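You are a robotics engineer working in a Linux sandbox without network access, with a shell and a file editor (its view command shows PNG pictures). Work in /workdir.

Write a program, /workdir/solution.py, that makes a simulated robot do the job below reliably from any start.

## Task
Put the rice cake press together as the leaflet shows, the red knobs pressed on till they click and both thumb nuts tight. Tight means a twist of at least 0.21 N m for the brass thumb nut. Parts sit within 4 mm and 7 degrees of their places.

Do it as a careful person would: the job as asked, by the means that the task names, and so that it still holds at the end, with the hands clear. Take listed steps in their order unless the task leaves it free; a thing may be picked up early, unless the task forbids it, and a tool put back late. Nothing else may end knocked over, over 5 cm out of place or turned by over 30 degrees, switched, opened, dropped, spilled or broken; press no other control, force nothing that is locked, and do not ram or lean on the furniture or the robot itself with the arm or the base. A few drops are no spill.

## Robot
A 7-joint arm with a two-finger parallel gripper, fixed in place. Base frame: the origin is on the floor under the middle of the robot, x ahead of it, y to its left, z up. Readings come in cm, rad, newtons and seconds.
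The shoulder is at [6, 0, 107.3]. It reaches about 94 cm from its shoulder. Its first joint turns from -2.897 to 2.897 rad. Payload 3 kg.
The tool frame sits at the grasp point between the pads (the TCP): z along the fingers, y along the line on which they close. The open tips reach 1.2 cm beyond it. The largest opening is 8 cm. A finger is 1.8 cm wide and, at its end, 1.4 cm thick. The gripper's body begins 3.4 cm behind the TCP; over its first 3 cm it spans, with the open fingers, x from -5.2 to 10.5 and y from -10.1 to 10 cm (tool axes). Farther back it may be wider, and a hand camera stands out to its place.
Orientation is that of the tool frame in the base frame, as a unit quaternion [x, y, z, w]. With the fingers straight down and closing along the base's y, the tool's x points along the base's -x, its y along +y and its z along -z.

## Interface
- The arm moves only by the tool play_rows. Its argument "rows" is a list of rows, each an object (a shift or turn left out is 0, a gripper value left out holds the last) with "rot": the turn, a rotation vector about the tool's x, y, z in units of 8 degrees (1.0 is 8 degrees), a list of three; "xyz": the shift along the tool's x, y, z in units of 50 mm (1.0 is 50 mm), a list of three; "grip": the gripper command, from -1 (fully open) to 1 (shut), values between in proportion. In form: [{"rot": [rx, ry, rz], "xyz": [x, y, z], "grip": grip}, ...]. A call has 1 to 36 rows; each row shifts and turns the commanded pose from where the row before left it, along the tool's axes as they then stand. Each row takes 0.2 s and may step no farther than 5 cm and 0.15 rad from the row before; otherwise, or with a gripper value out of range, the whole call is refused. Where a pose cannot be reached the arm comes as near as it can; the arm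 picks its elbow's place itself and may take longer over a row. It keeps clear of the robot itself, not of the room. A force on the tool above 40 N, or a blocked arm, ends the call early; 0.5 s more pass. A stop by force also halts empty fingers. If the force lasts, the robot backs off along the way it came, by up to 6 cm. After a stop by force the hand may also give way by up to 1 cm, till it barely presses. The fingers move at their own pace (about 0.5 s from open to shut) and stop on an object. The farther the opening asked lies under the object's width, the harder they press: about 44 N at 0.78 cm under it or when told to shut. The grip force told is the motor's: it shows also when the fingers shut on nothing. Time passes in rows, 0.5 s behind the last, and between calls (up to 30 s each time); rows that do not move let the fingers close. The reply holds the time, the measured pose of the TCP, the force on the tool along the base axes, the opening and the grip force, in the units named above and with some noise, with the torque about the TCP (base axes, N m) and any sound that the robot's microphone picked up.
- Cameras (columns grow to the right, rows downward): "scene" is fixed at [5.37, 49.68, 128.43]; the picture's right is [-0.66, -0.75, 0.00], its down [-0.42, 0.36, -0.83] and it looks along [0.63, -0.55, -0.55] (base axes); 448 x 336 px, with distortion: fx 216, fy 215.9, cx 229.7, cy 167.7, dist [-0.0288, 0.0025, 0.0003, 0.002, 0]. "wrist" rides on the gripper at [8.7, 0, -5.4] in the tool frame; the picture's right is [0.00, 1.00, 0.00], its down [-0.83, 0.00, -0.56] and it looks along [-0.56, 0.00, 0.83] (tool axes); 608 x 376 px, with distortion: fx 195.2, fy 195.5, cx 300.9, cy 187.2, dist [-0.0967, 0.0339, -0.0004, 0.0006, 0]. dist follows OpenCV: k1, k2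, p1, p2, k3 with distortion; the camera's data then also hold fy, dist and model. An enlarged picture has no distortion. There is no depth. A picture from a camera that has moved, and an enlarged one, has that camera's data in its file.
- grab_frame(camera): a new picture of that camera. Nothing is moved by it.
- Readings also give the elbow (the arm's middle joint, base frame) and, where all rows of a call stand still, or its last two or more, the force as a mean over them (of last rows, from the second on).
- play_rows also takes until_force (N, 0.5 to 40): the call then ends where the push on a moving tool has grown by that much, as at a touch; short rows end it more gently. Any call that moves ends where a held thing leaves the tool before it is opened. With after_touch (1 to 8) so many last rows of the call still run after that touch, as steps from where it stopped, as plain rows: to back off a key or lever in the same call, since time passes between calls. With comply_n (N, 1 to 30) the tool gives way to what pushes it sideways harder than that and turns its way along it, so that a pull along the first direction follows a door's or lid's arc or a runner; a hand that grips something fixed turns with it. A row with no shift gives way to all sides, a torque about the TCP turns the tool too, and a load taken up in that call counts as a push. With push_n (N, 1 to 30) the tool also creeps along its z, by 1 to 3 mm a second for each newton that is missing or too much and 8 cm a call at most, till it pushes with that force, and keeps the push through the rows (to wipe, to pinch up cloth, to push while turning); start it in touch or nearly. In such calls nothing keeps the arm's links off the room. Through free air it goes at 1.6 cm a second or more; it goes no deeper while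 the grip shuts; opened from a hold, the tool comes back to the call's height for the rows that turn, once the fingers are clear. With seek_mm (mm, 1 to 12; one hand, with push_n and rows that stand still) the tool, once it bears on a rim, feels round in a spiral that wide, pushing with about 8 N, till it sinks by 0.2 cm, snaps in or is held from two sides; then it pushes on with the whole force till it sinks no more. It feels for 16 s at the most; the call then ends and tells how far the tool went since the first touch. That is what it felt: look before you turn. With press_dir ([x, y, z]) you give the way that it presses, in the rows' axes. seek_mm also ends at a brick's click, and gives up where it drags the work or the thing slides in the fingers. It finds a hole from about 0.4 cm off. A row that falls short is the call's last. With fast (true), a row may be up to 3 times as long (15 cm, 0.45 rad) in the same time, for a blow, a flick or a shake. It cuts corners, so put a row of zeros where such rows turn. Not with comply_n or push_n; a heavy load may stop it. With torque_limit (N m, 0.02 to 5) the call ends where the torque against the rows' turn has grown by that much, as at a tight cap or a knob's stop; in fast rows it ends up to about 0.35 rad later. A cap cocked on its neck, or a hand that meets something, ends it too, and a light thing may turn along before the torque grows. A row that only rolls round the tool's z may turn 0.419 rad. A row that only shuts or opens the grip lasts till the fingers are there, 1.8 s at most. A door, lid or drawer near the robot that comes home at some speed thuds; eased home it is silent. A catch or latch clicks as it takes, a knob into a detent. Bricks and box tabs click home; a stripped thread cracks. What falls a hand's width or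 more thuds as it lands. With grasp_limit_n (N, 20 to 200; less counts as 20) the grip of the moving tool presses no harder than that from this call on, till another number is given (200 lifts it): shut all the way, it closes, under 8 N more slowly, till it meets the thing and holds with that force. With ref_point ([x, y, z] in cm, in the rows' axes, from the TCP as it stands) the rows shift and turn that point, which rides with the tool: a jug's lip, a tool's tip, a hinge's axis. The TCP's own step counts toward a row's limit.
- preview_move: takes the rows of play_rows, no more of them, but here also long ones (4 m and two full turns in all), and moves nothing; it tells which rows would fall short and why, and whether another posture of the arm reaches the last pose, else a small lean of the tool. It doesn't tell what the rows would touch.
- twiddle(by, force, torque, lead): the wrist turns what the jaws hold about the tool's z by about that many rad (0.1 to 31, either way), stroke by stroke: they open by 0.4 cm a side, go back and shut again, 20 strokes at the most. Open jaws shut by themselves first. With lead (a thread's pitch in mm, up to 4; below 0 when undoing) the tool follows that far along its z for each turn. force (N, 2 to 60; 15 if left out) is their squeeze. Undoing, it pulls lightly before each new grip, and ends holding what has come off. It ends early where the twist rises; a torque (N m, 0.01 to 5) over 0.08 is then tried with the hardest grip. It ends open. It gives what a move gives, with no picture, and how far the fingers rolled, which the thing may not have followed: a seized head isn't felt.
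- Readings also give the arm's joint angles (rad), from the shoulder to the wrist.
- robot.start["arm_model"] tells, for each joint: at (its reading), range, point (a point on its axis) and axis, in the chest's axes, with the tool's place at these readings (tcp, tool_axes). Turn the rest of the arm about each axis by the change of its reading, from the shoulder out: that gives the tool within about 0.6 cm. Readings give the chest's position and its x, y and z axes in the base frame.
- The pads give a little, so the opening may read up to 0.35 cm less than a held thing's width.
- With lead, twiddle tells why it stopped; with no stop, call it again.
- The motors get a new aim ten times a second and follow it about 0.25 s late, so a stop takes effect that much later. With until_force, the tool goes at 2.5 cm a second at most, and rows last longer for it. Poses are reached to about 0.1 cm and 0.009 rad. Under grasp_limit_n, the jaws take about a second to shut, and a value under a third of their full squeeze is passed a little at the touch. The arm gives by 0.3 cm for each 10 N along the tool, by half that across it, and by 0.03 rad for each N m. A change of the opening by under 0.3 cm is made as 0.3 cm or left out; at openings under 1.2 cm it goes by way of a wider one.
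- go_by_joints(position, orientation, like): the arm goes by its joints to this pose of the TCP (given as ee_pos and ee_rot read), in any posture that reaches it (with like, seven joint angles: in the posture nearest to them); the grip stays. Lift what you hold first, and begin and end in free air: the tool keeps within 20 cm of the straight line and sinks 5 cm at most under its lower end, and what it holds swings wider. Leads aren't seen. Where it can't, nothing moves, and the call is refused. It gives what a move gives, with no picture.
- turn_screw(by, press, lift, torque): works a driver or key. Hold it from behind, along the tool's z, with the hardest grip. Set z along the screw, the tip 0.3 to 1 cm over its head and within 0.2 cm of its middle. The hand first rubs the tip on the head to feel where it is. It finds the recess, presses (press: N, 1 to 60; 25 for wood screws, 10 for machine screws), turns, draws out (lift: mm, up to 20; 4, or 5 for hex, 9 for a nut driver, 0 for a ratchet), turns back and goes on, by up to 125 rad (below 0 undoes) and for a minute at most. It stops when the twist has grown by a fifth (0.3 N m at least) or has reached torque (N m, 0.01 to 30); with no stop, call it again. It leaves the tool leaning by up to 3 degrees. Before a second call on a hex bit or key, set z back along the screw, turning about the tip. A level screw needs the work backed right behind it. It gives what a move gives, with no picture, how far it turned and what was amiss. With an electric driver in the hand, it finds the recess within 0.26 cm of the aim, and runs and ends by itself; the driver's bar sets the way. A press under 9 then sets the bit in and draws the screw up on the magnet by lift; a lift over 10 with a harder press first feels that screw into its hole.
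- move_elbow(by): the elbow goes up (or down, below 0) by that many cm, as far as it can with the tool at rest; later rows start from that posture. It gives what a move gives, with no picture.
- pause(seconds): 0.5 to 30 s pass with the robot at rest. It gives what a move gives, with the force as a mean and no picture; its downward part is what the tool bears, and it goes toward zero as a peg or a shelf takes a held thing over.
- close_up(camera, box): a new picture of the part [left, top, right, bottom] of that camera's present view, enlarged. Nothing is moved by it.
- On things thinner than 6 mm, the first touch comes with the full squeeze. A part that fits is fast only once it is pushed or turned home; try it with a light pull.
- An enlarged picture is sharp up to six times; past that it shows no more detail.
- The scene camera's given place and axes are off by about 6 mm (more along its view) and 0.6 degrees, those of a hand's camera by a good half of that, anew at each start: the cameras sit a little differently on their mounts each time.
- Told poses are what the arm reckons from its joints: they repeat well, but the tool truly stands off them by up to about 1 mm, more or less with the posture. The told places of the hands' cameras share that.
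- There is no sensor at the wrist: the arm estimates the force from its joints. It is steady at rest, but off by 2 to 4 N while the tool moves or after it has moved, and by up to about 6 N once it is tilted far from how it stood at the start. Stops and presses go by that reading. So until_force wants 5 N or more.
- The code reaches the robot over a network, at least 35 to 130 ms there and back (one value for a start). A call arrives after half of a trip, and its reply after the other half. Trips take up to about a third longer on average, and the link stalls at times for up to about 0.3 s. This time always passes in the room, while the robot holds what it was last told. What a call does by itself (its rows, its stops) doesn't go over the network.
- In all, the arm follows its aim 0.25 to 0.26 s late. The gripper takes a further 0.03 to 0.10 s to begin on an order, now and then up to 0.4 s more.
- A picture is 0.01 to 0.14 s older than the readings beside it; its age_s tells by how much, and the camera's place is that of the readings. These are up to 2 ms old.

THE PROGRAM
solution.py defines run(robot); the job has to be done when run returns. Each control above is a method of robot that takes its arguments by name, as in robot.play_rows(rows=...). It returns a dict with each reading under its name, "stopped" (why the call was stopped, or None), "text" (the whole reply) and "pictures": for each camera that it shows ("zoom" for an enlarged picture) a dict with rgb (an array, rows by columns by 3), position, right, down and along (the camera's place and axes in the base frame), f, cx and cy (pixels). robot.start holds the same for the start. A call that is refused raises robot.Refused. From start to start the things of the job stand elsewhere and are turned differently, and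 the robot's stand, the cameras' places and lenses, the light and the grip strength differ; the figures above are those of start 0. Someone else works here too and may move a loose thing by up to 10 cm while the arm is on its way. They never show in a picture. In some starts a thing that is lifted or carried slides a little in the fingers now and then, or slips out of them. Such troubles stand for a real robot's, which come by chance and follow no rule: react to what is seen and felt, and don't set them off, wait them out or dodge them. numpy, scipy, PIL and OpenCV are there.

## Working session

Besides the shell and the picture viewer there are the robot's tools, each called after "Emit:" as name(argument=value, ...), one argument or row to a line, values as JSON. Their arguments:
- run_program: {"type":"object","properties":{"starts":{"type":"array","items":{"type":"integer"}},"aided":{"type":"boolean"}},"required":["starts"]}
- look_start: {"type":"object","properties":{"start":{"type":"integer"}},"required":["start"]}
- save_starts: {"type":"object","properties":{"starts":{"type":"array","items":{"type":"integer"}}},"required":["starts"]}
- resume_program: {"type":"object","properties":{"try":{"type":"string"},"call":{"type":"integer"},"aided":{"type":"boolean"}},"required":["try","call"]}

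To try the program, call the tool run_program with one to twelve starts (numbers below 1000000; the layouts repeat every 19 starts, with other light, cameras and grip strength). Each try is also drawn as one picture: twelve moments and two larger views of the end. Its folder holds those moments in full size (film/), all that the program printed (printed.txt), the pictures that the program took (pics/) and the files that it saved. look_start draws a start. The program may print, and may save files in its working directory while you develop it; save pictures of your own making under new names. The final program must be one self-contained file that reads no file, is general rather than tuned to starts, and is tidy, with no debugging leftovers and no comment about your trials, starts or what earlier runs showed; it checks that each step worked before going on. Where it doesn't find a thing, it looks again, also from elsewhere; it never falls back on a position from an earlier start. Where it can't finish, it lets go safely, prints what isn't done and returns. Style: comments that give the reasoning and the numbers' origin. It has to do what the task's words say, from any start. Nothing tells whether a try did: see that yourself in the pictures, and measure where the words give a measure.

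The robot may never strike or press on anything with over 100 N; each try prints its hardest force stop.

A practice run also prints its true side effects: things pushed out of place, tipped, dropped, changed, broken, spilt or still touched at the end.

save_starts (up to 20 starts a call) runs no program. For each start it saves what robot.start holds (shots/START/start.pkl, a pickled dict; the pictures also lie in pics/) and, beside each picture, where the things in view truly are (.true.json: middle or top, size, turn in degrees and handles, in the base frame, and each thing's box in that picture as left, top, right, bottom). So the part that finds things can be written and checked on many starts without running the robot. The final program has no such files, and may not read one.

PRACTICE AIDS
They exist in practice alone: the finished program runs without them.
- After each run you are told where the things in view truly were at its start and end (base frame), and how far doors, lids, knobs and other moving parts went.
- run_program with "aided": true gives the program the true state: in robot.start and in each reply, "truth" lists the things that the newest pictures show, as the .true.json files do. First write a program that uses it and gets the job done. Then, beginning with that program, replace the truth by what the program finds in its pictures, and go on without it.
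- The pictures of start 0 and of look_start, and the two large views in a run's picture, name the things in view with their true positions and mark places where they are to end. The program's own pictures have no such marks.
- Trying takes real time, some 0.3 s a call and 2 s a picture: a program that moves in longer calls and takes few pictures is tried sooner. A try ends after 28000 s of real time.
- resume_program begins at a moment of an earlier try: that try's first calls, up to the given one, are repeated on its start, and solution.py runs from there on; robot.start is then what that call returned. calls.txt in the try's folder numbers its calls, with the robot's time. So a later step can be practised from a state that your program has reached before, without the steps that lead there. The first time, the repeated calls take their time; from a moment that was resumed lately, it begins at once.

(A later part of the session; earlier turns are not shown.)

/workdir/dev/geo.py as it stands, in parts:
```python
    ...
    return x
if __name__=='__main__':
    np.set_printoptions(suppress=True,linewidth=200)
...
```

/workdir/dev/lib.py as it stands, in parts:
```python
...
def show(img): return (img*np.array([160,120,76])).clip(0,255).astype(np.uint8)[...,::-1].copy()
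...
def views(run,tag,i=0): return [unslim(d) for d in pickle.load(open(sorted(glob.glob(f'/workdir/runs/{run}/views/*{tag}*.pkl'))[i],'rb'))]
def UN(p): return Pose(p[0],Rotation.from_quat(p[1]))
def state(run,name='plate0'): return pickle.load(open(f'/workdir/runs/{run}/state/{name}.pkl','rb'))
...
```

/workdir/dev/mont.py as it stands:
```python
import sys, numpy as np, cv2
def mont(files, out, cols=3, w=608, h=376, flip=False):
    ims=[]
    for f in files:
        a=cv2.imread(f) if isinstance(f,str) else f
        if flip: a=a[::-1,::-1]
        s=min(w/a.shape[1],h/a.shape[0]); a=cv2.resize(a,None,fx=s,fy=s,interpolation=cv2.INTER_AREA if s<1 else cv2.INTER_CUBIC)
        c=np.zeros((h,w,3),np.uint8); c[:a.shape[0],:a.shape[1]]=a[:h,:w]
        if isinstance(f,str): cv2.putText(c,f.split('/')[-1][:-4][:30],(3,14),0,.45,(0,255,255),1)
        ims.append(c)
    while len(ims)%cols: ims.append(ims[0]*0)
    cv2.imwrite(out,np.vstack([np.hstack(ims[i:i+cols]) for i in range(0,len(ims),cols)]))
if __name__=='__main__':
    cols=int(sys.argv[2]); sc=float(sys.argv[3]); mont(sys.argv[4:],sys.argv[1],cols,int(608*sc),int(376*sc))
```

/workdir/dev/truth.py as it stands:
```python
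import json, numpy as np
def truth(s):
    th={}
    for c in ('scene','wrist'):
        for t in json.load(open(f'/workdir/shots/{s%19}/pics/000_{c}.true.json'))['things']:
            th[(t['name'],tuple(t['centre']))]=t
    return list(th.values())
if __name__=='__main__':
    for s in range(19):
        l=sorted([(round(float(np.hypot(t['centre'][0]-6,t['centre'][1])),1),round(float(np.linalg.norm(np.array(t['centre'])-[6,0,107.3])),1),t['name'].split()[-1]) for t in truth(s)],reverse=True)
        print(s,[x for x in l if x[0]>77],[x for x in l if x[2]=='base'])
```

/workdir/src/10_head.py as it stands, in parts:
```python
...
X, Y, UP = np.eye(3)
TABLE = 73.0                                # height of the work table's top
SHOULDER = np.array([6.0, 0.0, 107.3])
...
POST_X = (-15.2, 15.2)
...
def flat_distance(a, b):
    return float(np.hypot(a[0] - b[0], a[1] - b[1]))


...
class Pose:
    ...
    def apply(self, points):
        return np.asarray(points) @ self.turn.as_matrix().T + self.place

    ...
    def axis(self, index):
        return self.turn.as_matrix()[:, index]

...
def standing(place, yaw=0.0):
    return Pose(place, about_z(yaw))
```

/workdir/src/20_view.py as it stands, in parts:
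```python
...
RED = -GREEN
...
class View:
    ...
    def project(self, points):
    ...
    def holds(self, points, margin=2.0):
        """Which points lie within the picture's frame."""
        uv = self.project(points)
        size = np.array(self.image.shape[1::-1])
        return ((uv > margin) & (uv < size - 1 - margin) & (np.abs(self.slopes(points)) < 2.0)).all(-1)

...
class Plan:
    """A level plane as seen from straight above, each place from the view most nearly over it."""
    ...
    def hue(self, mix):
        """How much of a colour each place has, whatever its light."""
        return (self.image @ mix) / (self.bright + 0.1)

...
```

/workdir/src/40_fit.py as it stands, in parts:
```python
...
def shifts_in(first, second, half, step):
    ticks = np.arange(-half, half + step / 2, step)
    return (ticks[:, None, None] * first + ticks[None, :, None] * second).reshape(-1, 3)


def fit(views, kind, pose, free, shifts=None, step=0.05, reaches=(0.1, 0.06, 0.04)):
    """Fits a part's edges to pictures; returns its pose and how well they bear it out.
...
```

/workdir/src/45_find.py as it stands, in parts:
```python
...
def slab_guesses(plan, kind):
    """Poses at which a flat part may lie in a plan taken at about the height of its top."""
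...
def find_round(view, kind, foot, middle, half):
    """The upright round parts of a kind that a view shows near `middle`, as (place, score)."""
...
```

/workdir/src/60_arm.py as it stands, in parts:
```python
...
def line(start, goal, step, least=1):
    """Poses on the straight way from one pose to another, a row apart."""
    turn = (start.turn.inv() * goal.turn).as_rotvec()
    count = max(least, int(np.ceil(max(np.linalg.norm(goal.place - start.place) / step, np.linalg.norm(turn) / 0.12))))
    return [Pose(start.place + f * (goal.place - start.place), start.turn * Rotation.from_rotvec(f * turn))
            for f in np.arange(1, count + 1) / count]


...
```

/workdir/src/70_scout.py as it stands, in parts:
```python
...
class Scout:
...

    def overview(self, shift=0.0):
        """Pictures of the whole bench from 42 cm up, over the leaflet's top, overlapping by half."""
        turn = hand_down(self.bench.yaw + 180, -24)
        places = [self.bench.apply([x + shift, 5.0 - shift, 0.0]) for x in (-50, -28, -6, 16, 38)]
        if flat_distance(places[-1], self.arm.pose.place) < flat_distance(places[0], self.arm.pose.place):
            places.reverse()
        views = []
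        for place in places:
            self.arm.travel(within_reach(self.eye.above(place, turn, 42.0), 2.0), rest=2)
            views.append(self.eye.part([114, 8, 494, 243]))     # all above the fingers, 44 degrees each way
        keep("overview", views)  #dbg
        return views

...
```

```bash
cd /workdir; for s in $(seq 0 18); do d=$(ls -d runs/03[01]_start$s); echo "== $s $(cat $d/printed.txt | head -3)"; grep -E "found|leaflets|mount|Trouble|SHORT" $d/log.txt | tail -4 | cut -c1-400 | sed -e "s/('base', 1.0), ('plate', 1.0), ('press bar', 1.0), ('top bar', 1.0)/4S/; s/'//g; s/array//g"; done
```

```text
== 0 
  10    14 leaflets [(([ 3.53, 16.61,  0.  ]), -4, 43)]
  22    38 mount [-4.88 -0.27 -0.01] [-3.38  4.98  5.06] 0.9888888888888889
  22    38 leaflets [(([ 3.74, 16.6 ,  0.  ]), -5, 43)]
  22    38 found [4S, (ring, 1.0), (ring, 1.0), (ring, 1.0), (ring, 1.0), (tamper, 1.0), (tamper, 1.0), (tamper, 0.99), (tamper, 0.96), (tube, 0.88), (tube, 0.95), (knob, 0.91), (knob, 0.96), (knob, 0.98), (knob, 0.96), (nut, 1.0), (nut, 1.0), (holder, 1.0)]
== 1 
  10    15 leaflets [(([-16.55, -10.38,   0.  ]), 3, 64), (([-0.65,  5.06,  0.  ]), 0, 50), (([-11.11, -31.14,   0.  ]), 10, 47)]
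  22    39 mount [-1.08  0.22 -6.01] [1.68 0.73 4.91] 0.8263888888888888
  22    39 leaflets [(([ 9.91, 16.03,  0.  ]), -7, 42)]
  22    39 found [4S, (ring, 1.0), (ring, 1.0), (ring, 1.0), (ring, 1.0), (tamper, 1.0), (tamper, 1.0), (tamper, 0.95), (tamper, 0.95), (tube, 0.81), (tube, 0.86), (knob, 0.95), (knob, 0.95), (knob, 0.92), (knob, 0.93), (nut, 0.99), (nut, 1.0), (holder, 1.0)]
== 2 
  10    15 leaflets [(([ 4.73, 16.38,  0.  ]), 5, 43)]
  22    38 mount [ 0.01 -2.1  -1.68] [-2.99 -0.02  1.66] 0.9113475177304965
  22    38 leaflets [(([ 5.04, 16.48,  0.  ]), 5, 43)]
  22    38 found [4S, (ring, 1.0), (ring, 1.0), (ring, 1.0), (ring, 1.0), (tamper, 0.99), (tamper, 0.99), (tamper, 0.98), (tamper, 0.97), (tube, 0.97), (tube, 0.96), (knob, 0.96), (knob, 0.98), (knob, 0.94), (knob, 0.91), (nut, 1.0), (nut, 1.0), (holder, 1.0)]
== 3 
  10    14 leaflets [(([ 2.03, 13.74,  0.  ]), 7, 41)]
  22    36 mount [-1.11  3.61 -5.46] [5.08 3.96 1.89] 0.9180887372013652
  22    36 leaflets [(([ 1.52, 14.02,  0.  ]), 7, 42)]
  22    36 found [4S, (ring, 1.0), (ring, 1.0), (ring, 1.0), (ring, 1.0), (tamper, 1.0), (tamper, 0.99), (tamper, 0.99), (tamper, 0.98), (tube, 1.0), (tube, 0.95), (knob, 0.83), (knob, 0.86), (knob, 0.91), (knob, 0.98), (nut, 1.0), (nut, 1.0), (holder, 1.0)]
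== 4 
  10    15 leaflets [(([ 3.36, 14.18,  0.  ]), 0, 42)]
  22    36 mount [1.03 3.92 3.36] [-1.09  1.56  0.01] 0.9759036144578314
  22    36 leaflets [(([ 4.58, 14.05,  0.  ]), -1, 42)]
  22    36 found [4S, (ring, 1.0), (ring, 1.0), (ring, 1.0), (ring, 1.0), (tamper, 1.0), (tamper, 1.0), (tamper, 0.97), (tamper, 0.98), (tube, 0.98), (tube, 1.0), (knob, 0.96), (knob, 0.97), (knob, 1.0), (knob, 0.97), (nut, 1.0), (nut, 1.0), (holder, 1.0)]
== 5 
  10    13 leaflets [(([ 3.68, 15.73,  0.  ]), -4, 42)]
  22    35 mount [-2.04  2.19  4.25] [7.75 2.15 3.45] 0.927710843373494
  22    35 leaflets [(([ 3.95, 15.62,  0.  ]), -4, 42)]
  22    35 found [4S, (ring, 1.0), (ring, 1.0), (ring, 1.0), (ring, 1.0), (tamper, 0.98), (tamper, 0.94), (tamper, 0.91), (tube, 0.88), (tube, 0.85), (knob, 0.95), (knob, 0.97), (knob, 0.97), (knob, 0.95), (nut, 1.0), (nut, 1.0), (holder, 1.0)]
== 6 
  10    15 leaflets [(([-16.26, -10.2 ,   0.  ]), 1, 62), (([-14.43, -28.72,   0.  ]), -4, 48)]
  22    37 mount [-2.09  0.13  7.98] [0.82 0.53 5.73] 0.9523809523809523
  22    37 leaflets [(([ 8.06, 14.86,  0.  ]), 5, 42)]
  22    37 found [4S, (ring, 1.0), (ring, 1.0), (ring, 1.0), (ring, 1.0), (tamper, 0.99), (tamper, 0.98), (tamper, 0.96), (tamper, 0.97), (tube, 0.97), (tube, 0.96), (knob, 0.91), (knob, 0.97), (knob, 0.95), (knob, 0.98), (nut, 1.0), (nut, 1.0), (holder, 1.0)]
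== 7 
  16    26 leaflets [(([1.06, 8.78, 0.  ]), -1, 59)]
  28    49 mount [-0.97 -1.06 -3.35] [ 5.64 -1.47 -2.23] 0.9830508474576272
  28    49 leaflets [(([-1.65,  8.96,  0.  ]), -2, 65)]
  28    49 found [(base, 1.0), (plate, 1.0), (ring, 1.0), (ring, 1.0), (ring, 1.0), (ring, 1.0), (tube, 0.96), (tube, 0.98), (nut, 1.0), (holder, 1.0)]
== 8 
  10    15 leaflets [(([-28.44,  13.82,   0.  ]), -2, 42)]
  22    37 mount [ 3.88 -4.03  5.44] [-1.14  2.92  4.52] 0.9942196531791907
  22    37 leaflets [(([-28.5 ,  13.64,   0.  ]), -2, 42)]
  22    37 found [4S, (ring, 1.0), (ring, 1.0), (ring, 1.0), (ring, 1.0), (tamper, 0.97), (tamper, 0.99), (tamper, 0.95), (tamper, 0.97), (tube, 0.88), (tube, 0.86), (knob, 0.91), (knob, 0.95), (knob, 0.94), (knob, 0.98), (nut, 1.0), (nut, 1.0), (holder, 1.0)]
== 9 
  10    15 leaflets [(([-2.69, 14.59,  0.  ]), -5, 42)]
  22    37 mount [-0.29 -1.15 -1.12] [-2.16  8.79  0.09] 0.9761904761904762
  22    37 leaflets [(([-2.57, 14.51,  0.  ]), -4, 42)]
  22    37 found [4S, (ring, 1.0), (ring, 1.0), (ring, 1.0), (ring, 1.0), (tamper, 1.0), (tamper, 0.99), (tamper, 0.95), (tamper, 0.9), (tube, 0.93), (tube, 0.91), (knob, 0.93), (knob, 0.94), (knob, 0.9), (knob, 0.96), (nut, 1.0), (nut, 1.0), (holder, 1.0)]
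== 10 
  10    15 leaflets [(([-7.14, 15.12,  0.  ]), -4, 42)]
  22    36 mount [-2.06  0.65 -2.73] [ 2.71 -3.27  1.48] 0.9629629629629629
  22    36 leaflets [(([-7.12, 15.31,  0.  ]), -4, 42)]
  22    36 found [(base, 1.0), (plate, 1.0), (press bar, 1.0), (ring, 1.0), (ring, 1.0), (ring, 1.0), (ring, 1.0), (tamper, 1.0), (tamper, 1.0), (tamper, 0.95), (tamper, 0.95), (tube, 0.96), (tube, 0.96), (knob, 0.84), (knob, 0.95), (knob, 0.96), (knob, 0.96), (nut, 1.0), (nut, 1.0), (holder, 1.0)]
== 11 
  12    19 leaflets [(([ 0.51, 12.95,  0.  ]), -4, 42)]
  24    40 mount [ 3.47  2.91 -4.56] [ 5.23 -1.46 -6.21] 0.872093023255814
  24    40 leaflets [(([ 0.84, 13.16,  0.  ]), -3, 41)]
  24    40 found [4S, (ring, 1.0), (ring, 1.0), (ring, 1.0), (ring, 1.0), (tamper, 1.0), (tamper, 0.99), (tamper, 0.98), (tamper, 0.94), (tube, 0.96), (tube, 0.98), (knob, 0.96), (knob, 0.96), (knob, 0.97), (knob, 0.95), (nut, 1.0), (nut, 1.0), (holder, 1.0)]
== 12 
  10    14 leaflets [(([-7.81, 11.88,  0.  ]), 18, 42)]
  22    36 mount [ 1.13 -0.97 -2.57] [-6.53  4.47 -2.9 ] 0.9493670886075949
  22    36 leaflets [(([-7.91, 11.97,  0.  ]), 18, 42)]
  22    36 found [4S, (ring, 1.0), (ring, 1.0), (ring, 1.0), (ring, 1.0), (tamper, 0.99), (tamper, 0.98), (tamper, 0.98), (tamper, 0.96), (tube, 0.98), (tube, 0.94), (knob, 0.9), (knob, 0.92), (knob, 0.98), (knob, 0.97), (nut, 1.0), (nut, 1.0), (holder, 1.0)]
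== 13 
  10    15 leaflets [(([-0.3 , 13.79,  0.  ]), -2, 42), (([  8.19, -31.03,   0.  ]), 3, 59)]
  22    36 mount [ 0.12 -3.26  8.15] [0.07 0.6  1.85] 1.0
  22    36 leaflets [(([-0.35, 13.56,  0.  ]), -2, 42), (([-15.31, -29.13,   0.  ]), -7, 52)]
  22    36 found [4S, (tamper, 1.0), (tamper, 0.99), (tamper, 0.98), (tamper, 0.98), (tube, 0.98), (tube, 0.96), (knob, 0.98), (knob, 0.98), (knob, 0.96), (knob, 0.96), (nut, 1.0), (nut, 1.0), (holder, 1.0)]
== 14 
  10    16 leaflets [(([ 3.09, 12.23,  0.  ]), -1, 42)]
  22    36 mount [-2.06  1.34 -3.07] [ 3.32 -4.92 -0.78] 0.9621212121212122
  22    36 leaflets [(([ 2.93, 12.39,  0.  ]), -1, 43)]
  22    36 found [4S, (ring, 1.0), (ring, 1.0), (ring, 1.0), (ring, 1.0), (tamper, 1.0), (tamper, 1.0), (tamper, 1.0), (tamper, 0.94), (tube, 0.89), (tube, 0.85), (knob, 0.92), (knob, 0.91), (knob, 0.95), (knob, 0.86), (nut, 1.0), (nut, 1.0), (holder, 1.0)]
== 15 
  10    13 leaflets [(([-8.92,  8.81,  0.  ]), 9, 41)]
  22    36 mount [ 1.61  1.42 -3.32] [-1.9   0.18  0.44] 0.9943502824858758
  22    36 leaflets [(([-9.14,  8.96,  0.  ]), 9, 42)]
  22    36 found [4S, (ring, 1.0), (ring, 1.0), (ring, 1.0), (ring, 1.0), (tamper, 0.97), (tamper, 0.95), (tamper, 0.96), (tamper, 0.92), (tube, 0.99), (tube, 0.98), (knob, 0.92), (knob, 0.97), (knob, 0.96), (knob, 0.98), (nut, 1.0), (nut, 1.0)]
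== 16 
  10    16 leaflets [(([ 3.87, 17.22,  0.  ]), 0, 42)]
  22    37 mount [-0.46  2.1   3.03] [ 1.78  0.88 -4.22] 0.989247311827957
  22    37 leaflets [(([ 3.62, 17.11,  0.  ]), 0, 42)]
  22    37 found [4S, (ring, 1.0), (ring, 1.0), (ring, 1.0), (ring, 1.0), (tamper, 1.0), (tamper, 0.99), (tamper, 1.0), (tamper, 0.95), (tube, 0.95), (tube, 0.94), (knob, 0.92), (knob, 0.96), (knob, 0.97), (knob, 0.95), (nut, 1.0), (nut, 1.0), (holder, 1.0)]
== 17 
  10    14 leaflets [(([ 0.36, 10.16,  0.  ]), 0, 43)]
  22    36 mount [ 1.66  0.21 -1.74] [-2.29  2.39 -0.02] 0.9647058823529412
  22    36 leaflets [(([ 0.16, 10.26,  0.  ]), 0, 43)]
  22    36 found [4S, (ring, 1.0), (ring, 1.0), (ring, 1.0), (ring, 1.0), (tamper, 0.98), (tamper, 1.0), (tamper, 0.99), (tamper, 0.95), (tube, 0.94), (tube, 0.95), (knob, 0.97), (knob, 0.96), (knob, 0.98), (nut, 1.0), (nut, 1.0), (holder, 1.0)]
== 18 
  10    16 leaflets [(([ 2.59, 10.85,  0.  ]), -12, 42)]
  22    38 mount [ 1.33  1.42 -4.1 ] [ 2.3  -1.33  4.59] 0.9162011173184358
  22    38 leaflets [(([ 2.86, 10.96,  0.  ]), -12, 42)]
  22    38 found [(base, 1.0), (plate, 1.0), (ring, 1.0), (ring, 1.0), (ring, 1.0), (ring, 1.0), (tamper, 1.0), (tamper, 1.0), (tamper, 0.95), (tamper, 0.92), (tube, 0.87), (tube, 0.88), (knob, 0.88), (knob, 0.89), (knob, 0.9), (knob, 0.94), (nut, 1.0), (nut, 1.0), (holder, 1.0)]
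```

```bash
cd /workdir; cat > dev/ov.py <<'EOF'
from lib import *
log=lambda *a:None
keep=lambda *a:None
def rundir(s, pre='03[01]'): return os.path.basename(sorted(glob.glob(f'/workdir/runs/{pre}_start{s}'))[-1])
def ovviews(s, pre='03[01]'):
    r=rundir(s,pre); st=state(r); vs=views(r,'overview')
    for v in vs: v.camera=v.tool*UN(st['mount'])
    return vs, st
if __name__=='__main__':
    ims=[]
    for s in map(int,sys.argv[2:]):
        vs,st=ovviews(s); b=UN(st['bench'])
        p=Plan(vs,b.place,TABLE+1.1,75,0.2); im=show(p.image); im[~p.seen]=0
        px=lambda q: tuple(((np.array(q)[:2]-p.corner[:2])/p.step).astype(int).tolist())
        for t in st['things']: cv2.circle(im,px(t['pose'][0]),16,(255,0,255),1)
        cv2.polylines(im,[np.array([px(q) for q in st['table']])],True,(255,255,0),1)
        for f,w in st['leaflets']:
            f=UN(f); cv2.line(im,px(f.apply([-w/2,0,0])),px(f.apply([w/2,0,0])),(0,0,255),2)
        cv2.circle(im,px(SHOULDER),5,(0,255,0),-1)
        M=cv2.getRotationMatrix2D((375,375),b.yaw,1); im=cv2.warpAffine(im,M,(750,750))[::-1][100:600].copy()
        cv2.putText(im,str(s),(5,20),0,.7,(0,255,255),2); ims.append(im)
    mont(ims,sys.argv[1],2,750,500)
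EOF
cd dev; python3 ov.py ../v/a.png 7 13 18 10 5 17
```

```text
(no output)
```

View /workdir/v/a.png

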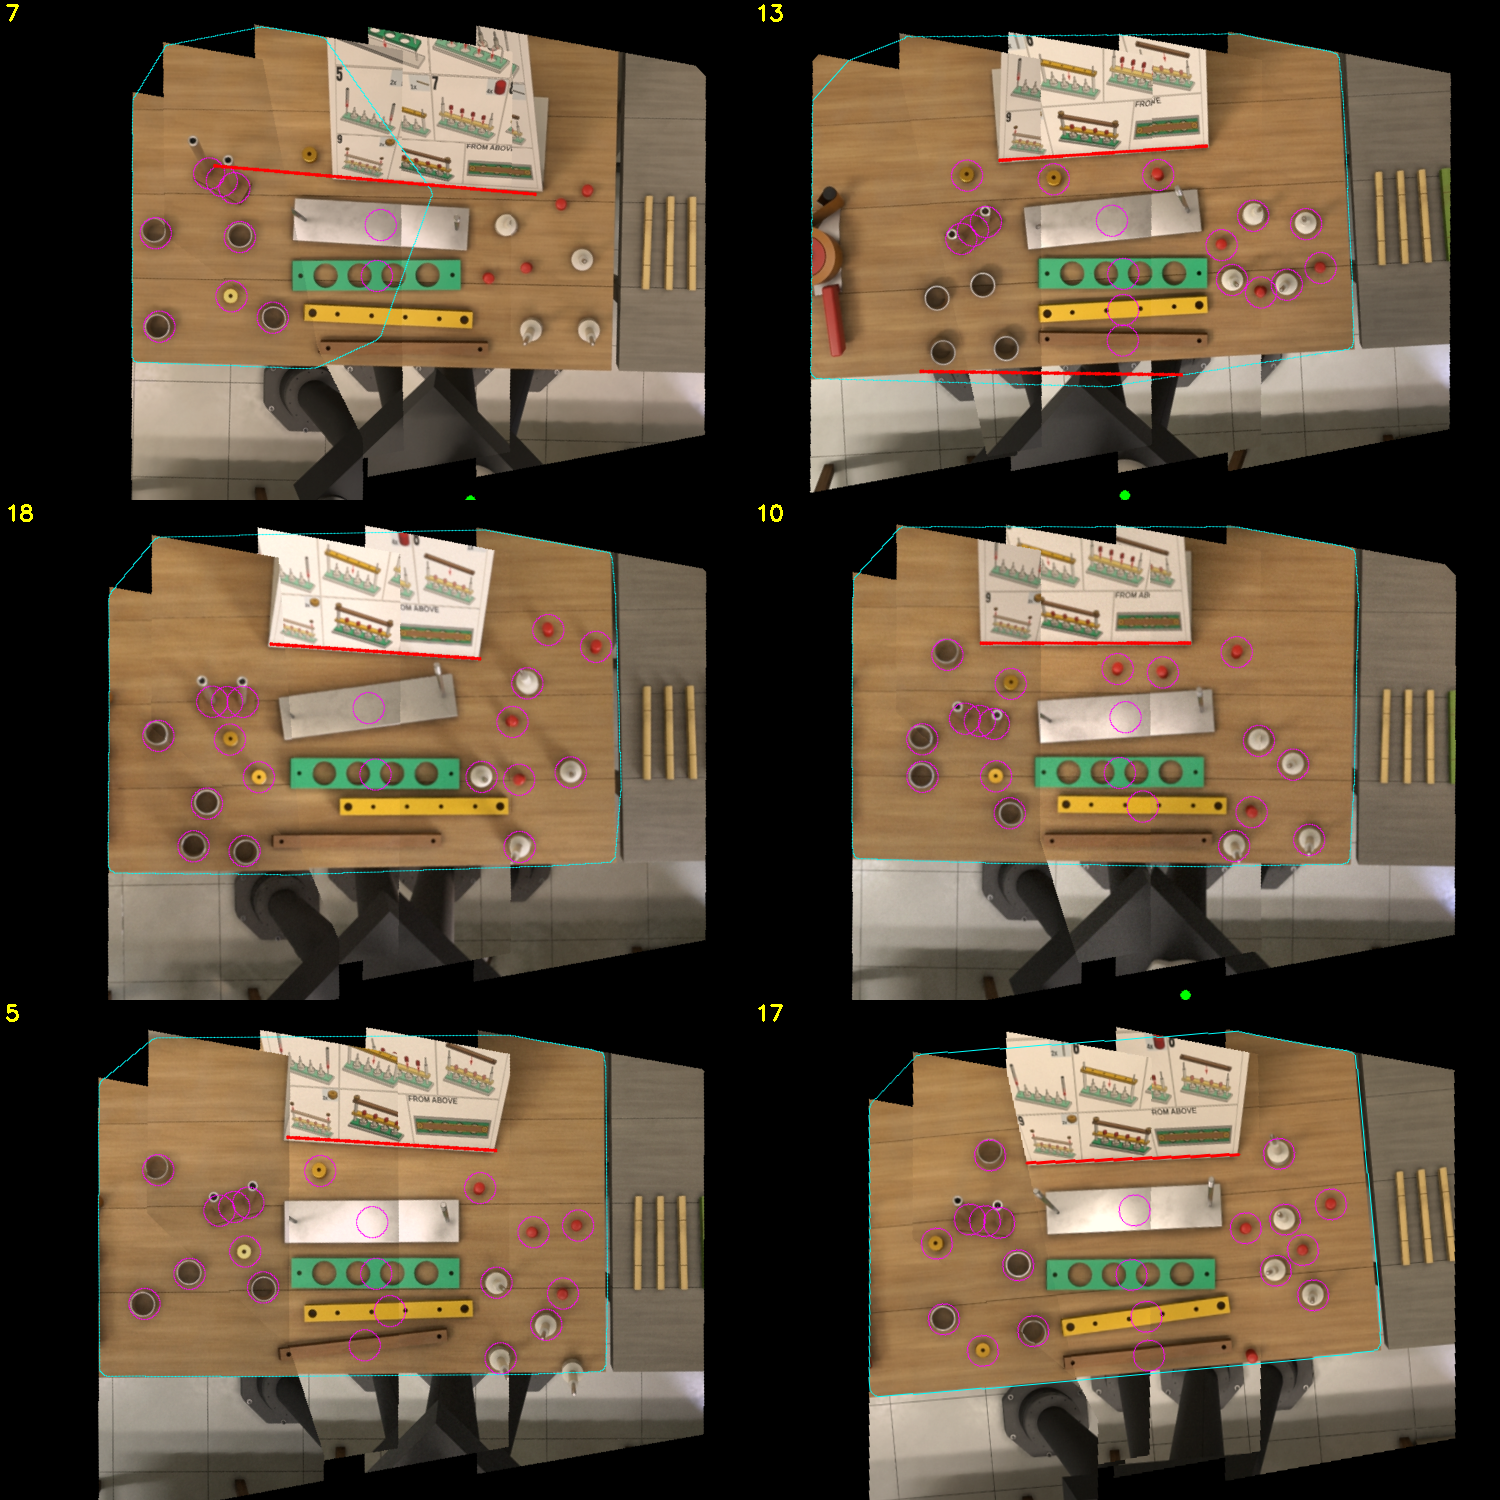

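```bash
cd /workdir/dev; cat > t6.py <<'EOF'
from ov import *
import lib
for s in range(19):
    vs,st=ovviews(s); b=UN(st['bench'])
    plan=Plan(vs,b.place,TABLE+1.1,70,0.15)
    out=[]
    for kind,nm in (('base','base'),('plate','plate'),('press bar','press bar'),('top bar','top bar')):
        t=[t for t in truth(s) if t['name'].endswith(nm)][0]
        gs=slab_guesses(plan,kind); r=[]
        for g in gs:
            fs=[_ for _ in (fit([v], kind, g, (0, 1, 5), shifts_in(g.axis(0), g.axis(1), 1.5, 0.25), 0.25,(0.5, 0.25, 0.12)) for v in vs if v.holds(g.apply([[x, 0, 1] for x in POST_X])).all())]
            r.append(('%s%.1f:'%('*' if flat_distance(g.place,t['centre'])<1.5 else '',flat_distance(g.place,t['centre'])))+','.join('%.2f'%f[1] for f in fs))
        out.append(kind+' '+' '.join(r))
    print(s,len(truth(s)),' | '.join(out))
EOF
python3 t6.py
```

```text
0 16 base *0.1:0.72 27.3:0.52 | plate *0.1:1.00 | press bar *0.1:1.00 | top bar *0.2:0.64 60.7:0.41 1.7:0.64
1 16 base 29.9:0.44 *0.2:0.94 | plate *0.2:1.00 | press bar *0.2:0.96 | top bar *0.1:0.63 *0.9:0.38
2 16 base *0.1:0.91 | plate *0.1:1.00 | press bar *0.2:0.92 | top bar *0.1:0.73 *0.9:0.45 60.3:0.45 1.8:0.74
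3 16 base *0.1:0.97 | plate *0.1:1.00 | press bar *0.1:0.94 | top bar *0.2:0.92 1.7:0.93 1.6:0.43
4 16 base *1.0:0.83 | plate *0.1:1.00 | press bar *0.0:0.97 | top bar *0.2:0.61 *0.7:0.41 57.7:0.39 1.7:0.61 1.5:0.61
5 16 base *0.0:0.74 26.3: | plate *0.1:1.00 | press bar *0.1:0.97 | top bar *0.0:0.72 *0.8:0.41 1.7:0.72 2.2:0.32
6 16 base 27.8: *0.1:0.74 | plate *0.1:1.00 | press bar *0.1:1.00 | top bar *0.2:0.76 *0.7:0.39 *0.6:0.37 58.4:0.39 1.6:0.76
7 16 base *0.0:0.88 | plate *0.1:1.00 | press bar *0.1:0.99 | top bar *0.2:0.73 8.6:0.54
8 16 base *0.1:0.95 | plate *0.1:1.00 | press bar *0.2:0.91 | top bar 1.6:0.76
9 16 base *0.2:0.98 | plate *0.2:1.00 | press bar *0.2:0.99 | top bar *0.2:0.83 *0.7:0.38 1.6:0.83 1.8:0.83
10 16 base *0.1:0.95 | plate *0.1:1.00 | press bar *0.2:0.89 | top bar *0.0:0.50 *0.8:0.33 1.6:0.51
11 16 base *0.1:0.74 | plate *0.1:1.00 | press bar *0.1:0.99 | top bar *0.1:0.77 1.6:0.77 2.2:0.77 7.6: 6.9:0.56
12 16 base *0.0:0.97 | plate *0.1:1.00 | press bar *0.1:0.95 | top bar *0.1:0.83 *0.7:0.45 1.6:0.83
13 16 base *0.0:0.73 | plate *0.1:1.00 | press bar *0.1:0.99 | top bar *0.1:0.72 *0.7:0.36 1.6:0.72
14 16 base *0.1:0.96 | plate *0.1:1.00 | press bar *0.2:0.96 | top bar *0.1:0.64 2.0:0.65 1.6:0.71
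15 16 base *0.0:0.97 | plate *0.0:1.00 | press bar *0.1:0.93 | top bar *0.2:0.71 *0.7:0.43 *0.6:0.45 1.6:0.71 *1.4:0.71 2.1:0.27
16 16 base 28.6:0.47 *0.0:0.94 | plate *0.1:1.00 | press bar *0.2:0.98 | top bar *0.1:0.63 1.9: 1.9:0.52
17 16 base *0.1:0.95 | plate *0.2:1.00 | press bar *0.2:0.99 | top bar *0.2:0.70 1.9:0.70
18 16 base *0.1:0.74 | plate *0.1:1.00 | press bar *0.1: | top bar *0.2:0.50 1.6:0.50
```

```bash
cd /workdir/dev; cat > t7.py <<'EOF'
from ov import *
ims=[]
for s in (0,1,4,8,10,11,14,16,18):
    vs,st=ovviews(s); b=UN(st['bench'])
    p=Plan(vs,b.place,TABLE+1.1,45,0.15)
    f=cv2.GaussianBlur(p.hue(RED),(0,0),1)
    im=cv2.applyColorMap(np.clip(128+f*600,0,255).astype(np.uint8),cv2.COLORMAP_JET)
    M=cv2.getRotationMatrix2D((300,300),b.yaw,1); im=cv2.warpAffine(im,M,(600,600))[::-1][200:500].copy()
    cv2.putText(im,str(s),(5,20),0,.7,(0,0,0),2); ims.append(im)
mont(ims,'../v/a.png',3,600,300)
EOF
python3 t7.py
```

```text
(no output)
```

View /workdir/v/a.png

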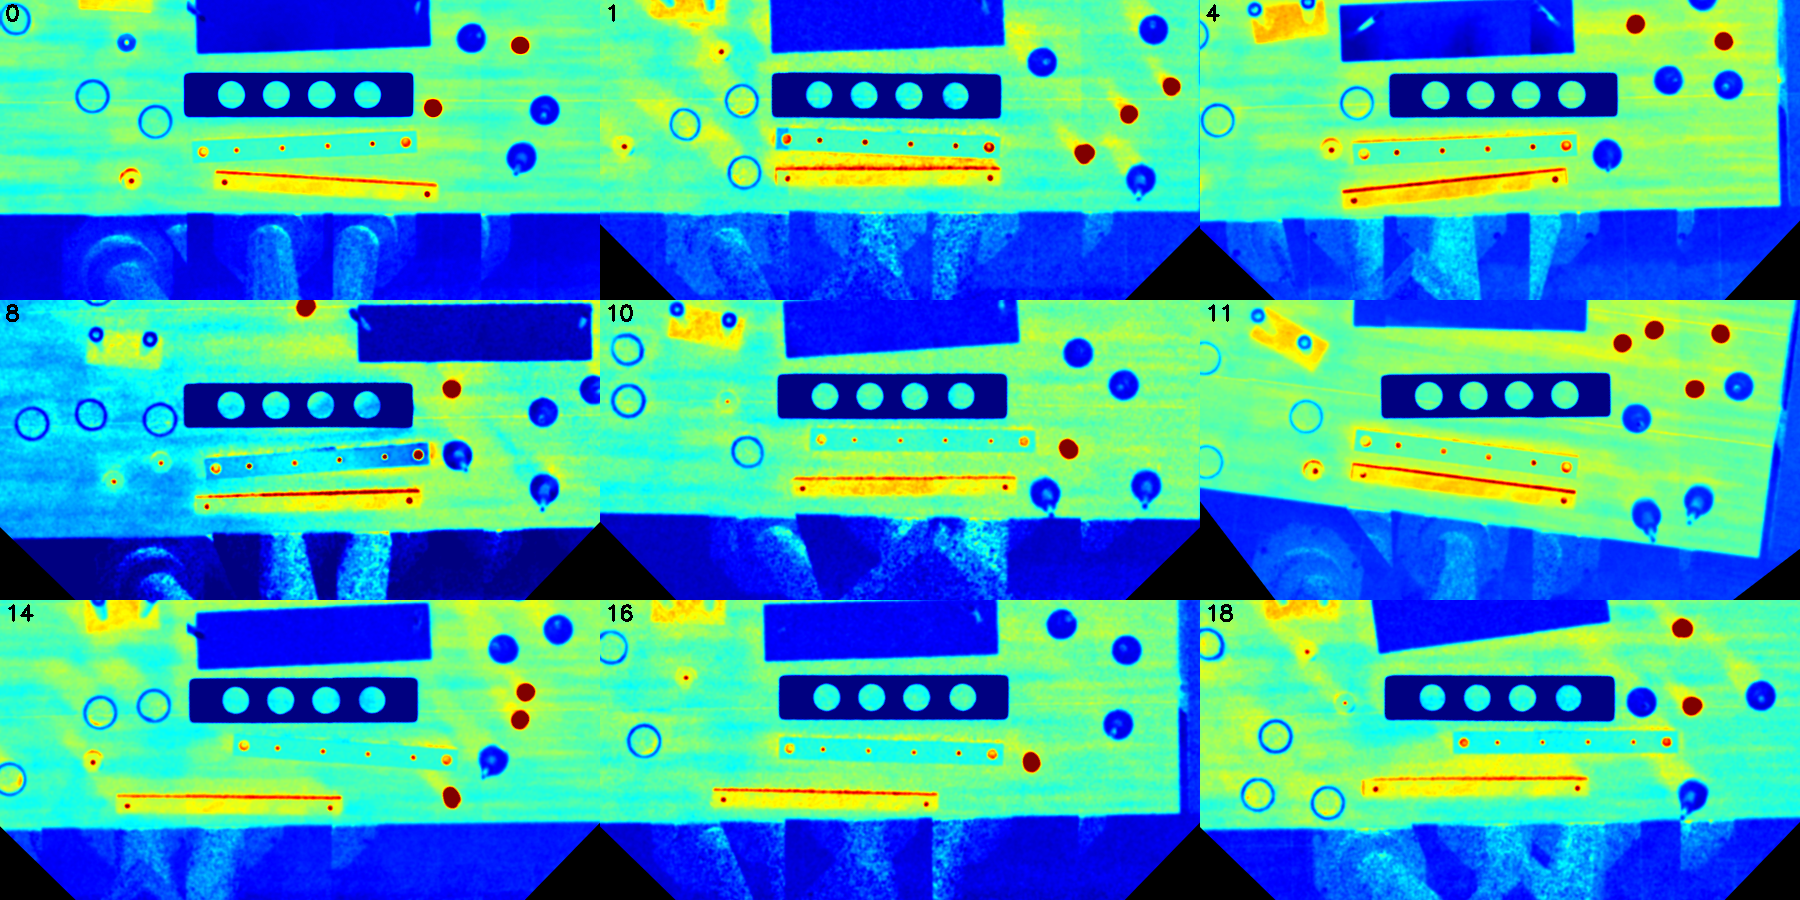

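```bash
cd /workdir/dev; cat > t8.py <<'EOF'
from ov import *
ims=[]
for s in range(19):
    vs,st=ovviews(s)
    tubes=[t['centre'] for t in truth(s) if 'tube' in t['name']]
    out=[]
    for i,v in enumerate(vs):
        for p,sc in find_round(v,'tube',TABLE+1.2,v.place,45):
            d=min(flat_distance(p,t) for t in tubes)
            _,sup=fit([v],'tube',standing(p),(0,1),shifts_in(X,Y,.4,.1),.1,(.2,.1))
            out.append('%s%.2f/%.2f'%('*' if d<1 else 'F',sc,sup))
            if d>1 and sc>.7:
                u=v.project(p+10.5*UP).astype(int); im=show(v.image); im=cv2.copyMakeBorder(im,30,30,30,30,0)
                c=cv2.resize(im[u[1]:u[1]+60,u[0]:u[0]+60],(180,180),interpolation=cv2.INTER_CUBIC); cv2.putText(c,'%d %.2f'%(s,sc),(3,14),0,.5,(0,255,255),1); ims.append(c)
    print(s,' '.join(out))
mont(ims[:24],'../v/a.png',8,180,180)
EOF
python3 t8.py
```

```text
0 *0.88/0.66 *0.86/0.66 *0.95/0.78 *0.86/0.81
1 *0.85/0.85 *0.81/0.89 *0.82/0.86 *0.78/0.88
2 *0.97/0.77 *0.96/0.86 *0.96/0.75 *0.91/0.85
3 *1.00/0.68 *0.92/0.35 *0.95/0.67 *0.89/0.86
4 *0.95/0.62 *0.95/0.64 *1.00/0.77 *0.98/0.73
5 *0.88/0.75 *0.85/0.67 F0.81/0.35 *0.85/0.68 *0.78/0.84
6 *0.96/0.91 *0.95/0.78 *0.97/0.80 *0.93/0.82
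7 *0.96/0.85 *0.94/0.63 *0.98/0.89 *0.95/0.80
8 *0.87/0.65 *0.86/0.83 *0.85/0.76 *0.80/0.72
9 *0.87/0.87 *0.93/0.93 *0.91/0.84
10 *0.92/0.71 *0.91/0.68 *0.96/0.47 *0.96/0.66
11 *0.96/0.72 *0.94/0.82 *0.98/0.82 *0.93/0.86
12 *0.98/0.80 *0.93/0.83 *0.97/0.66 *0.95/0.73
13 *0.97/0.89 *0.93/0.60 *0.96/0.86 *0.96/0.63
14 *0.89/0.90 *0.85/0.88
15 *0.98/0.58 *0.97/0.74 F0.99/0.35 *0.93/0.82 *0.87/0.72
16 *0.95/0.59 *0.94/0.77 *0.92/0.64 *0.90/0.87
17 *0.95/0.73 *0.93/0.82 *0.94/0.59 *0.91/0.75
18 *0.88/0.83 *0.87/0.75 *0.85/0.78 *0.78/0.83
```

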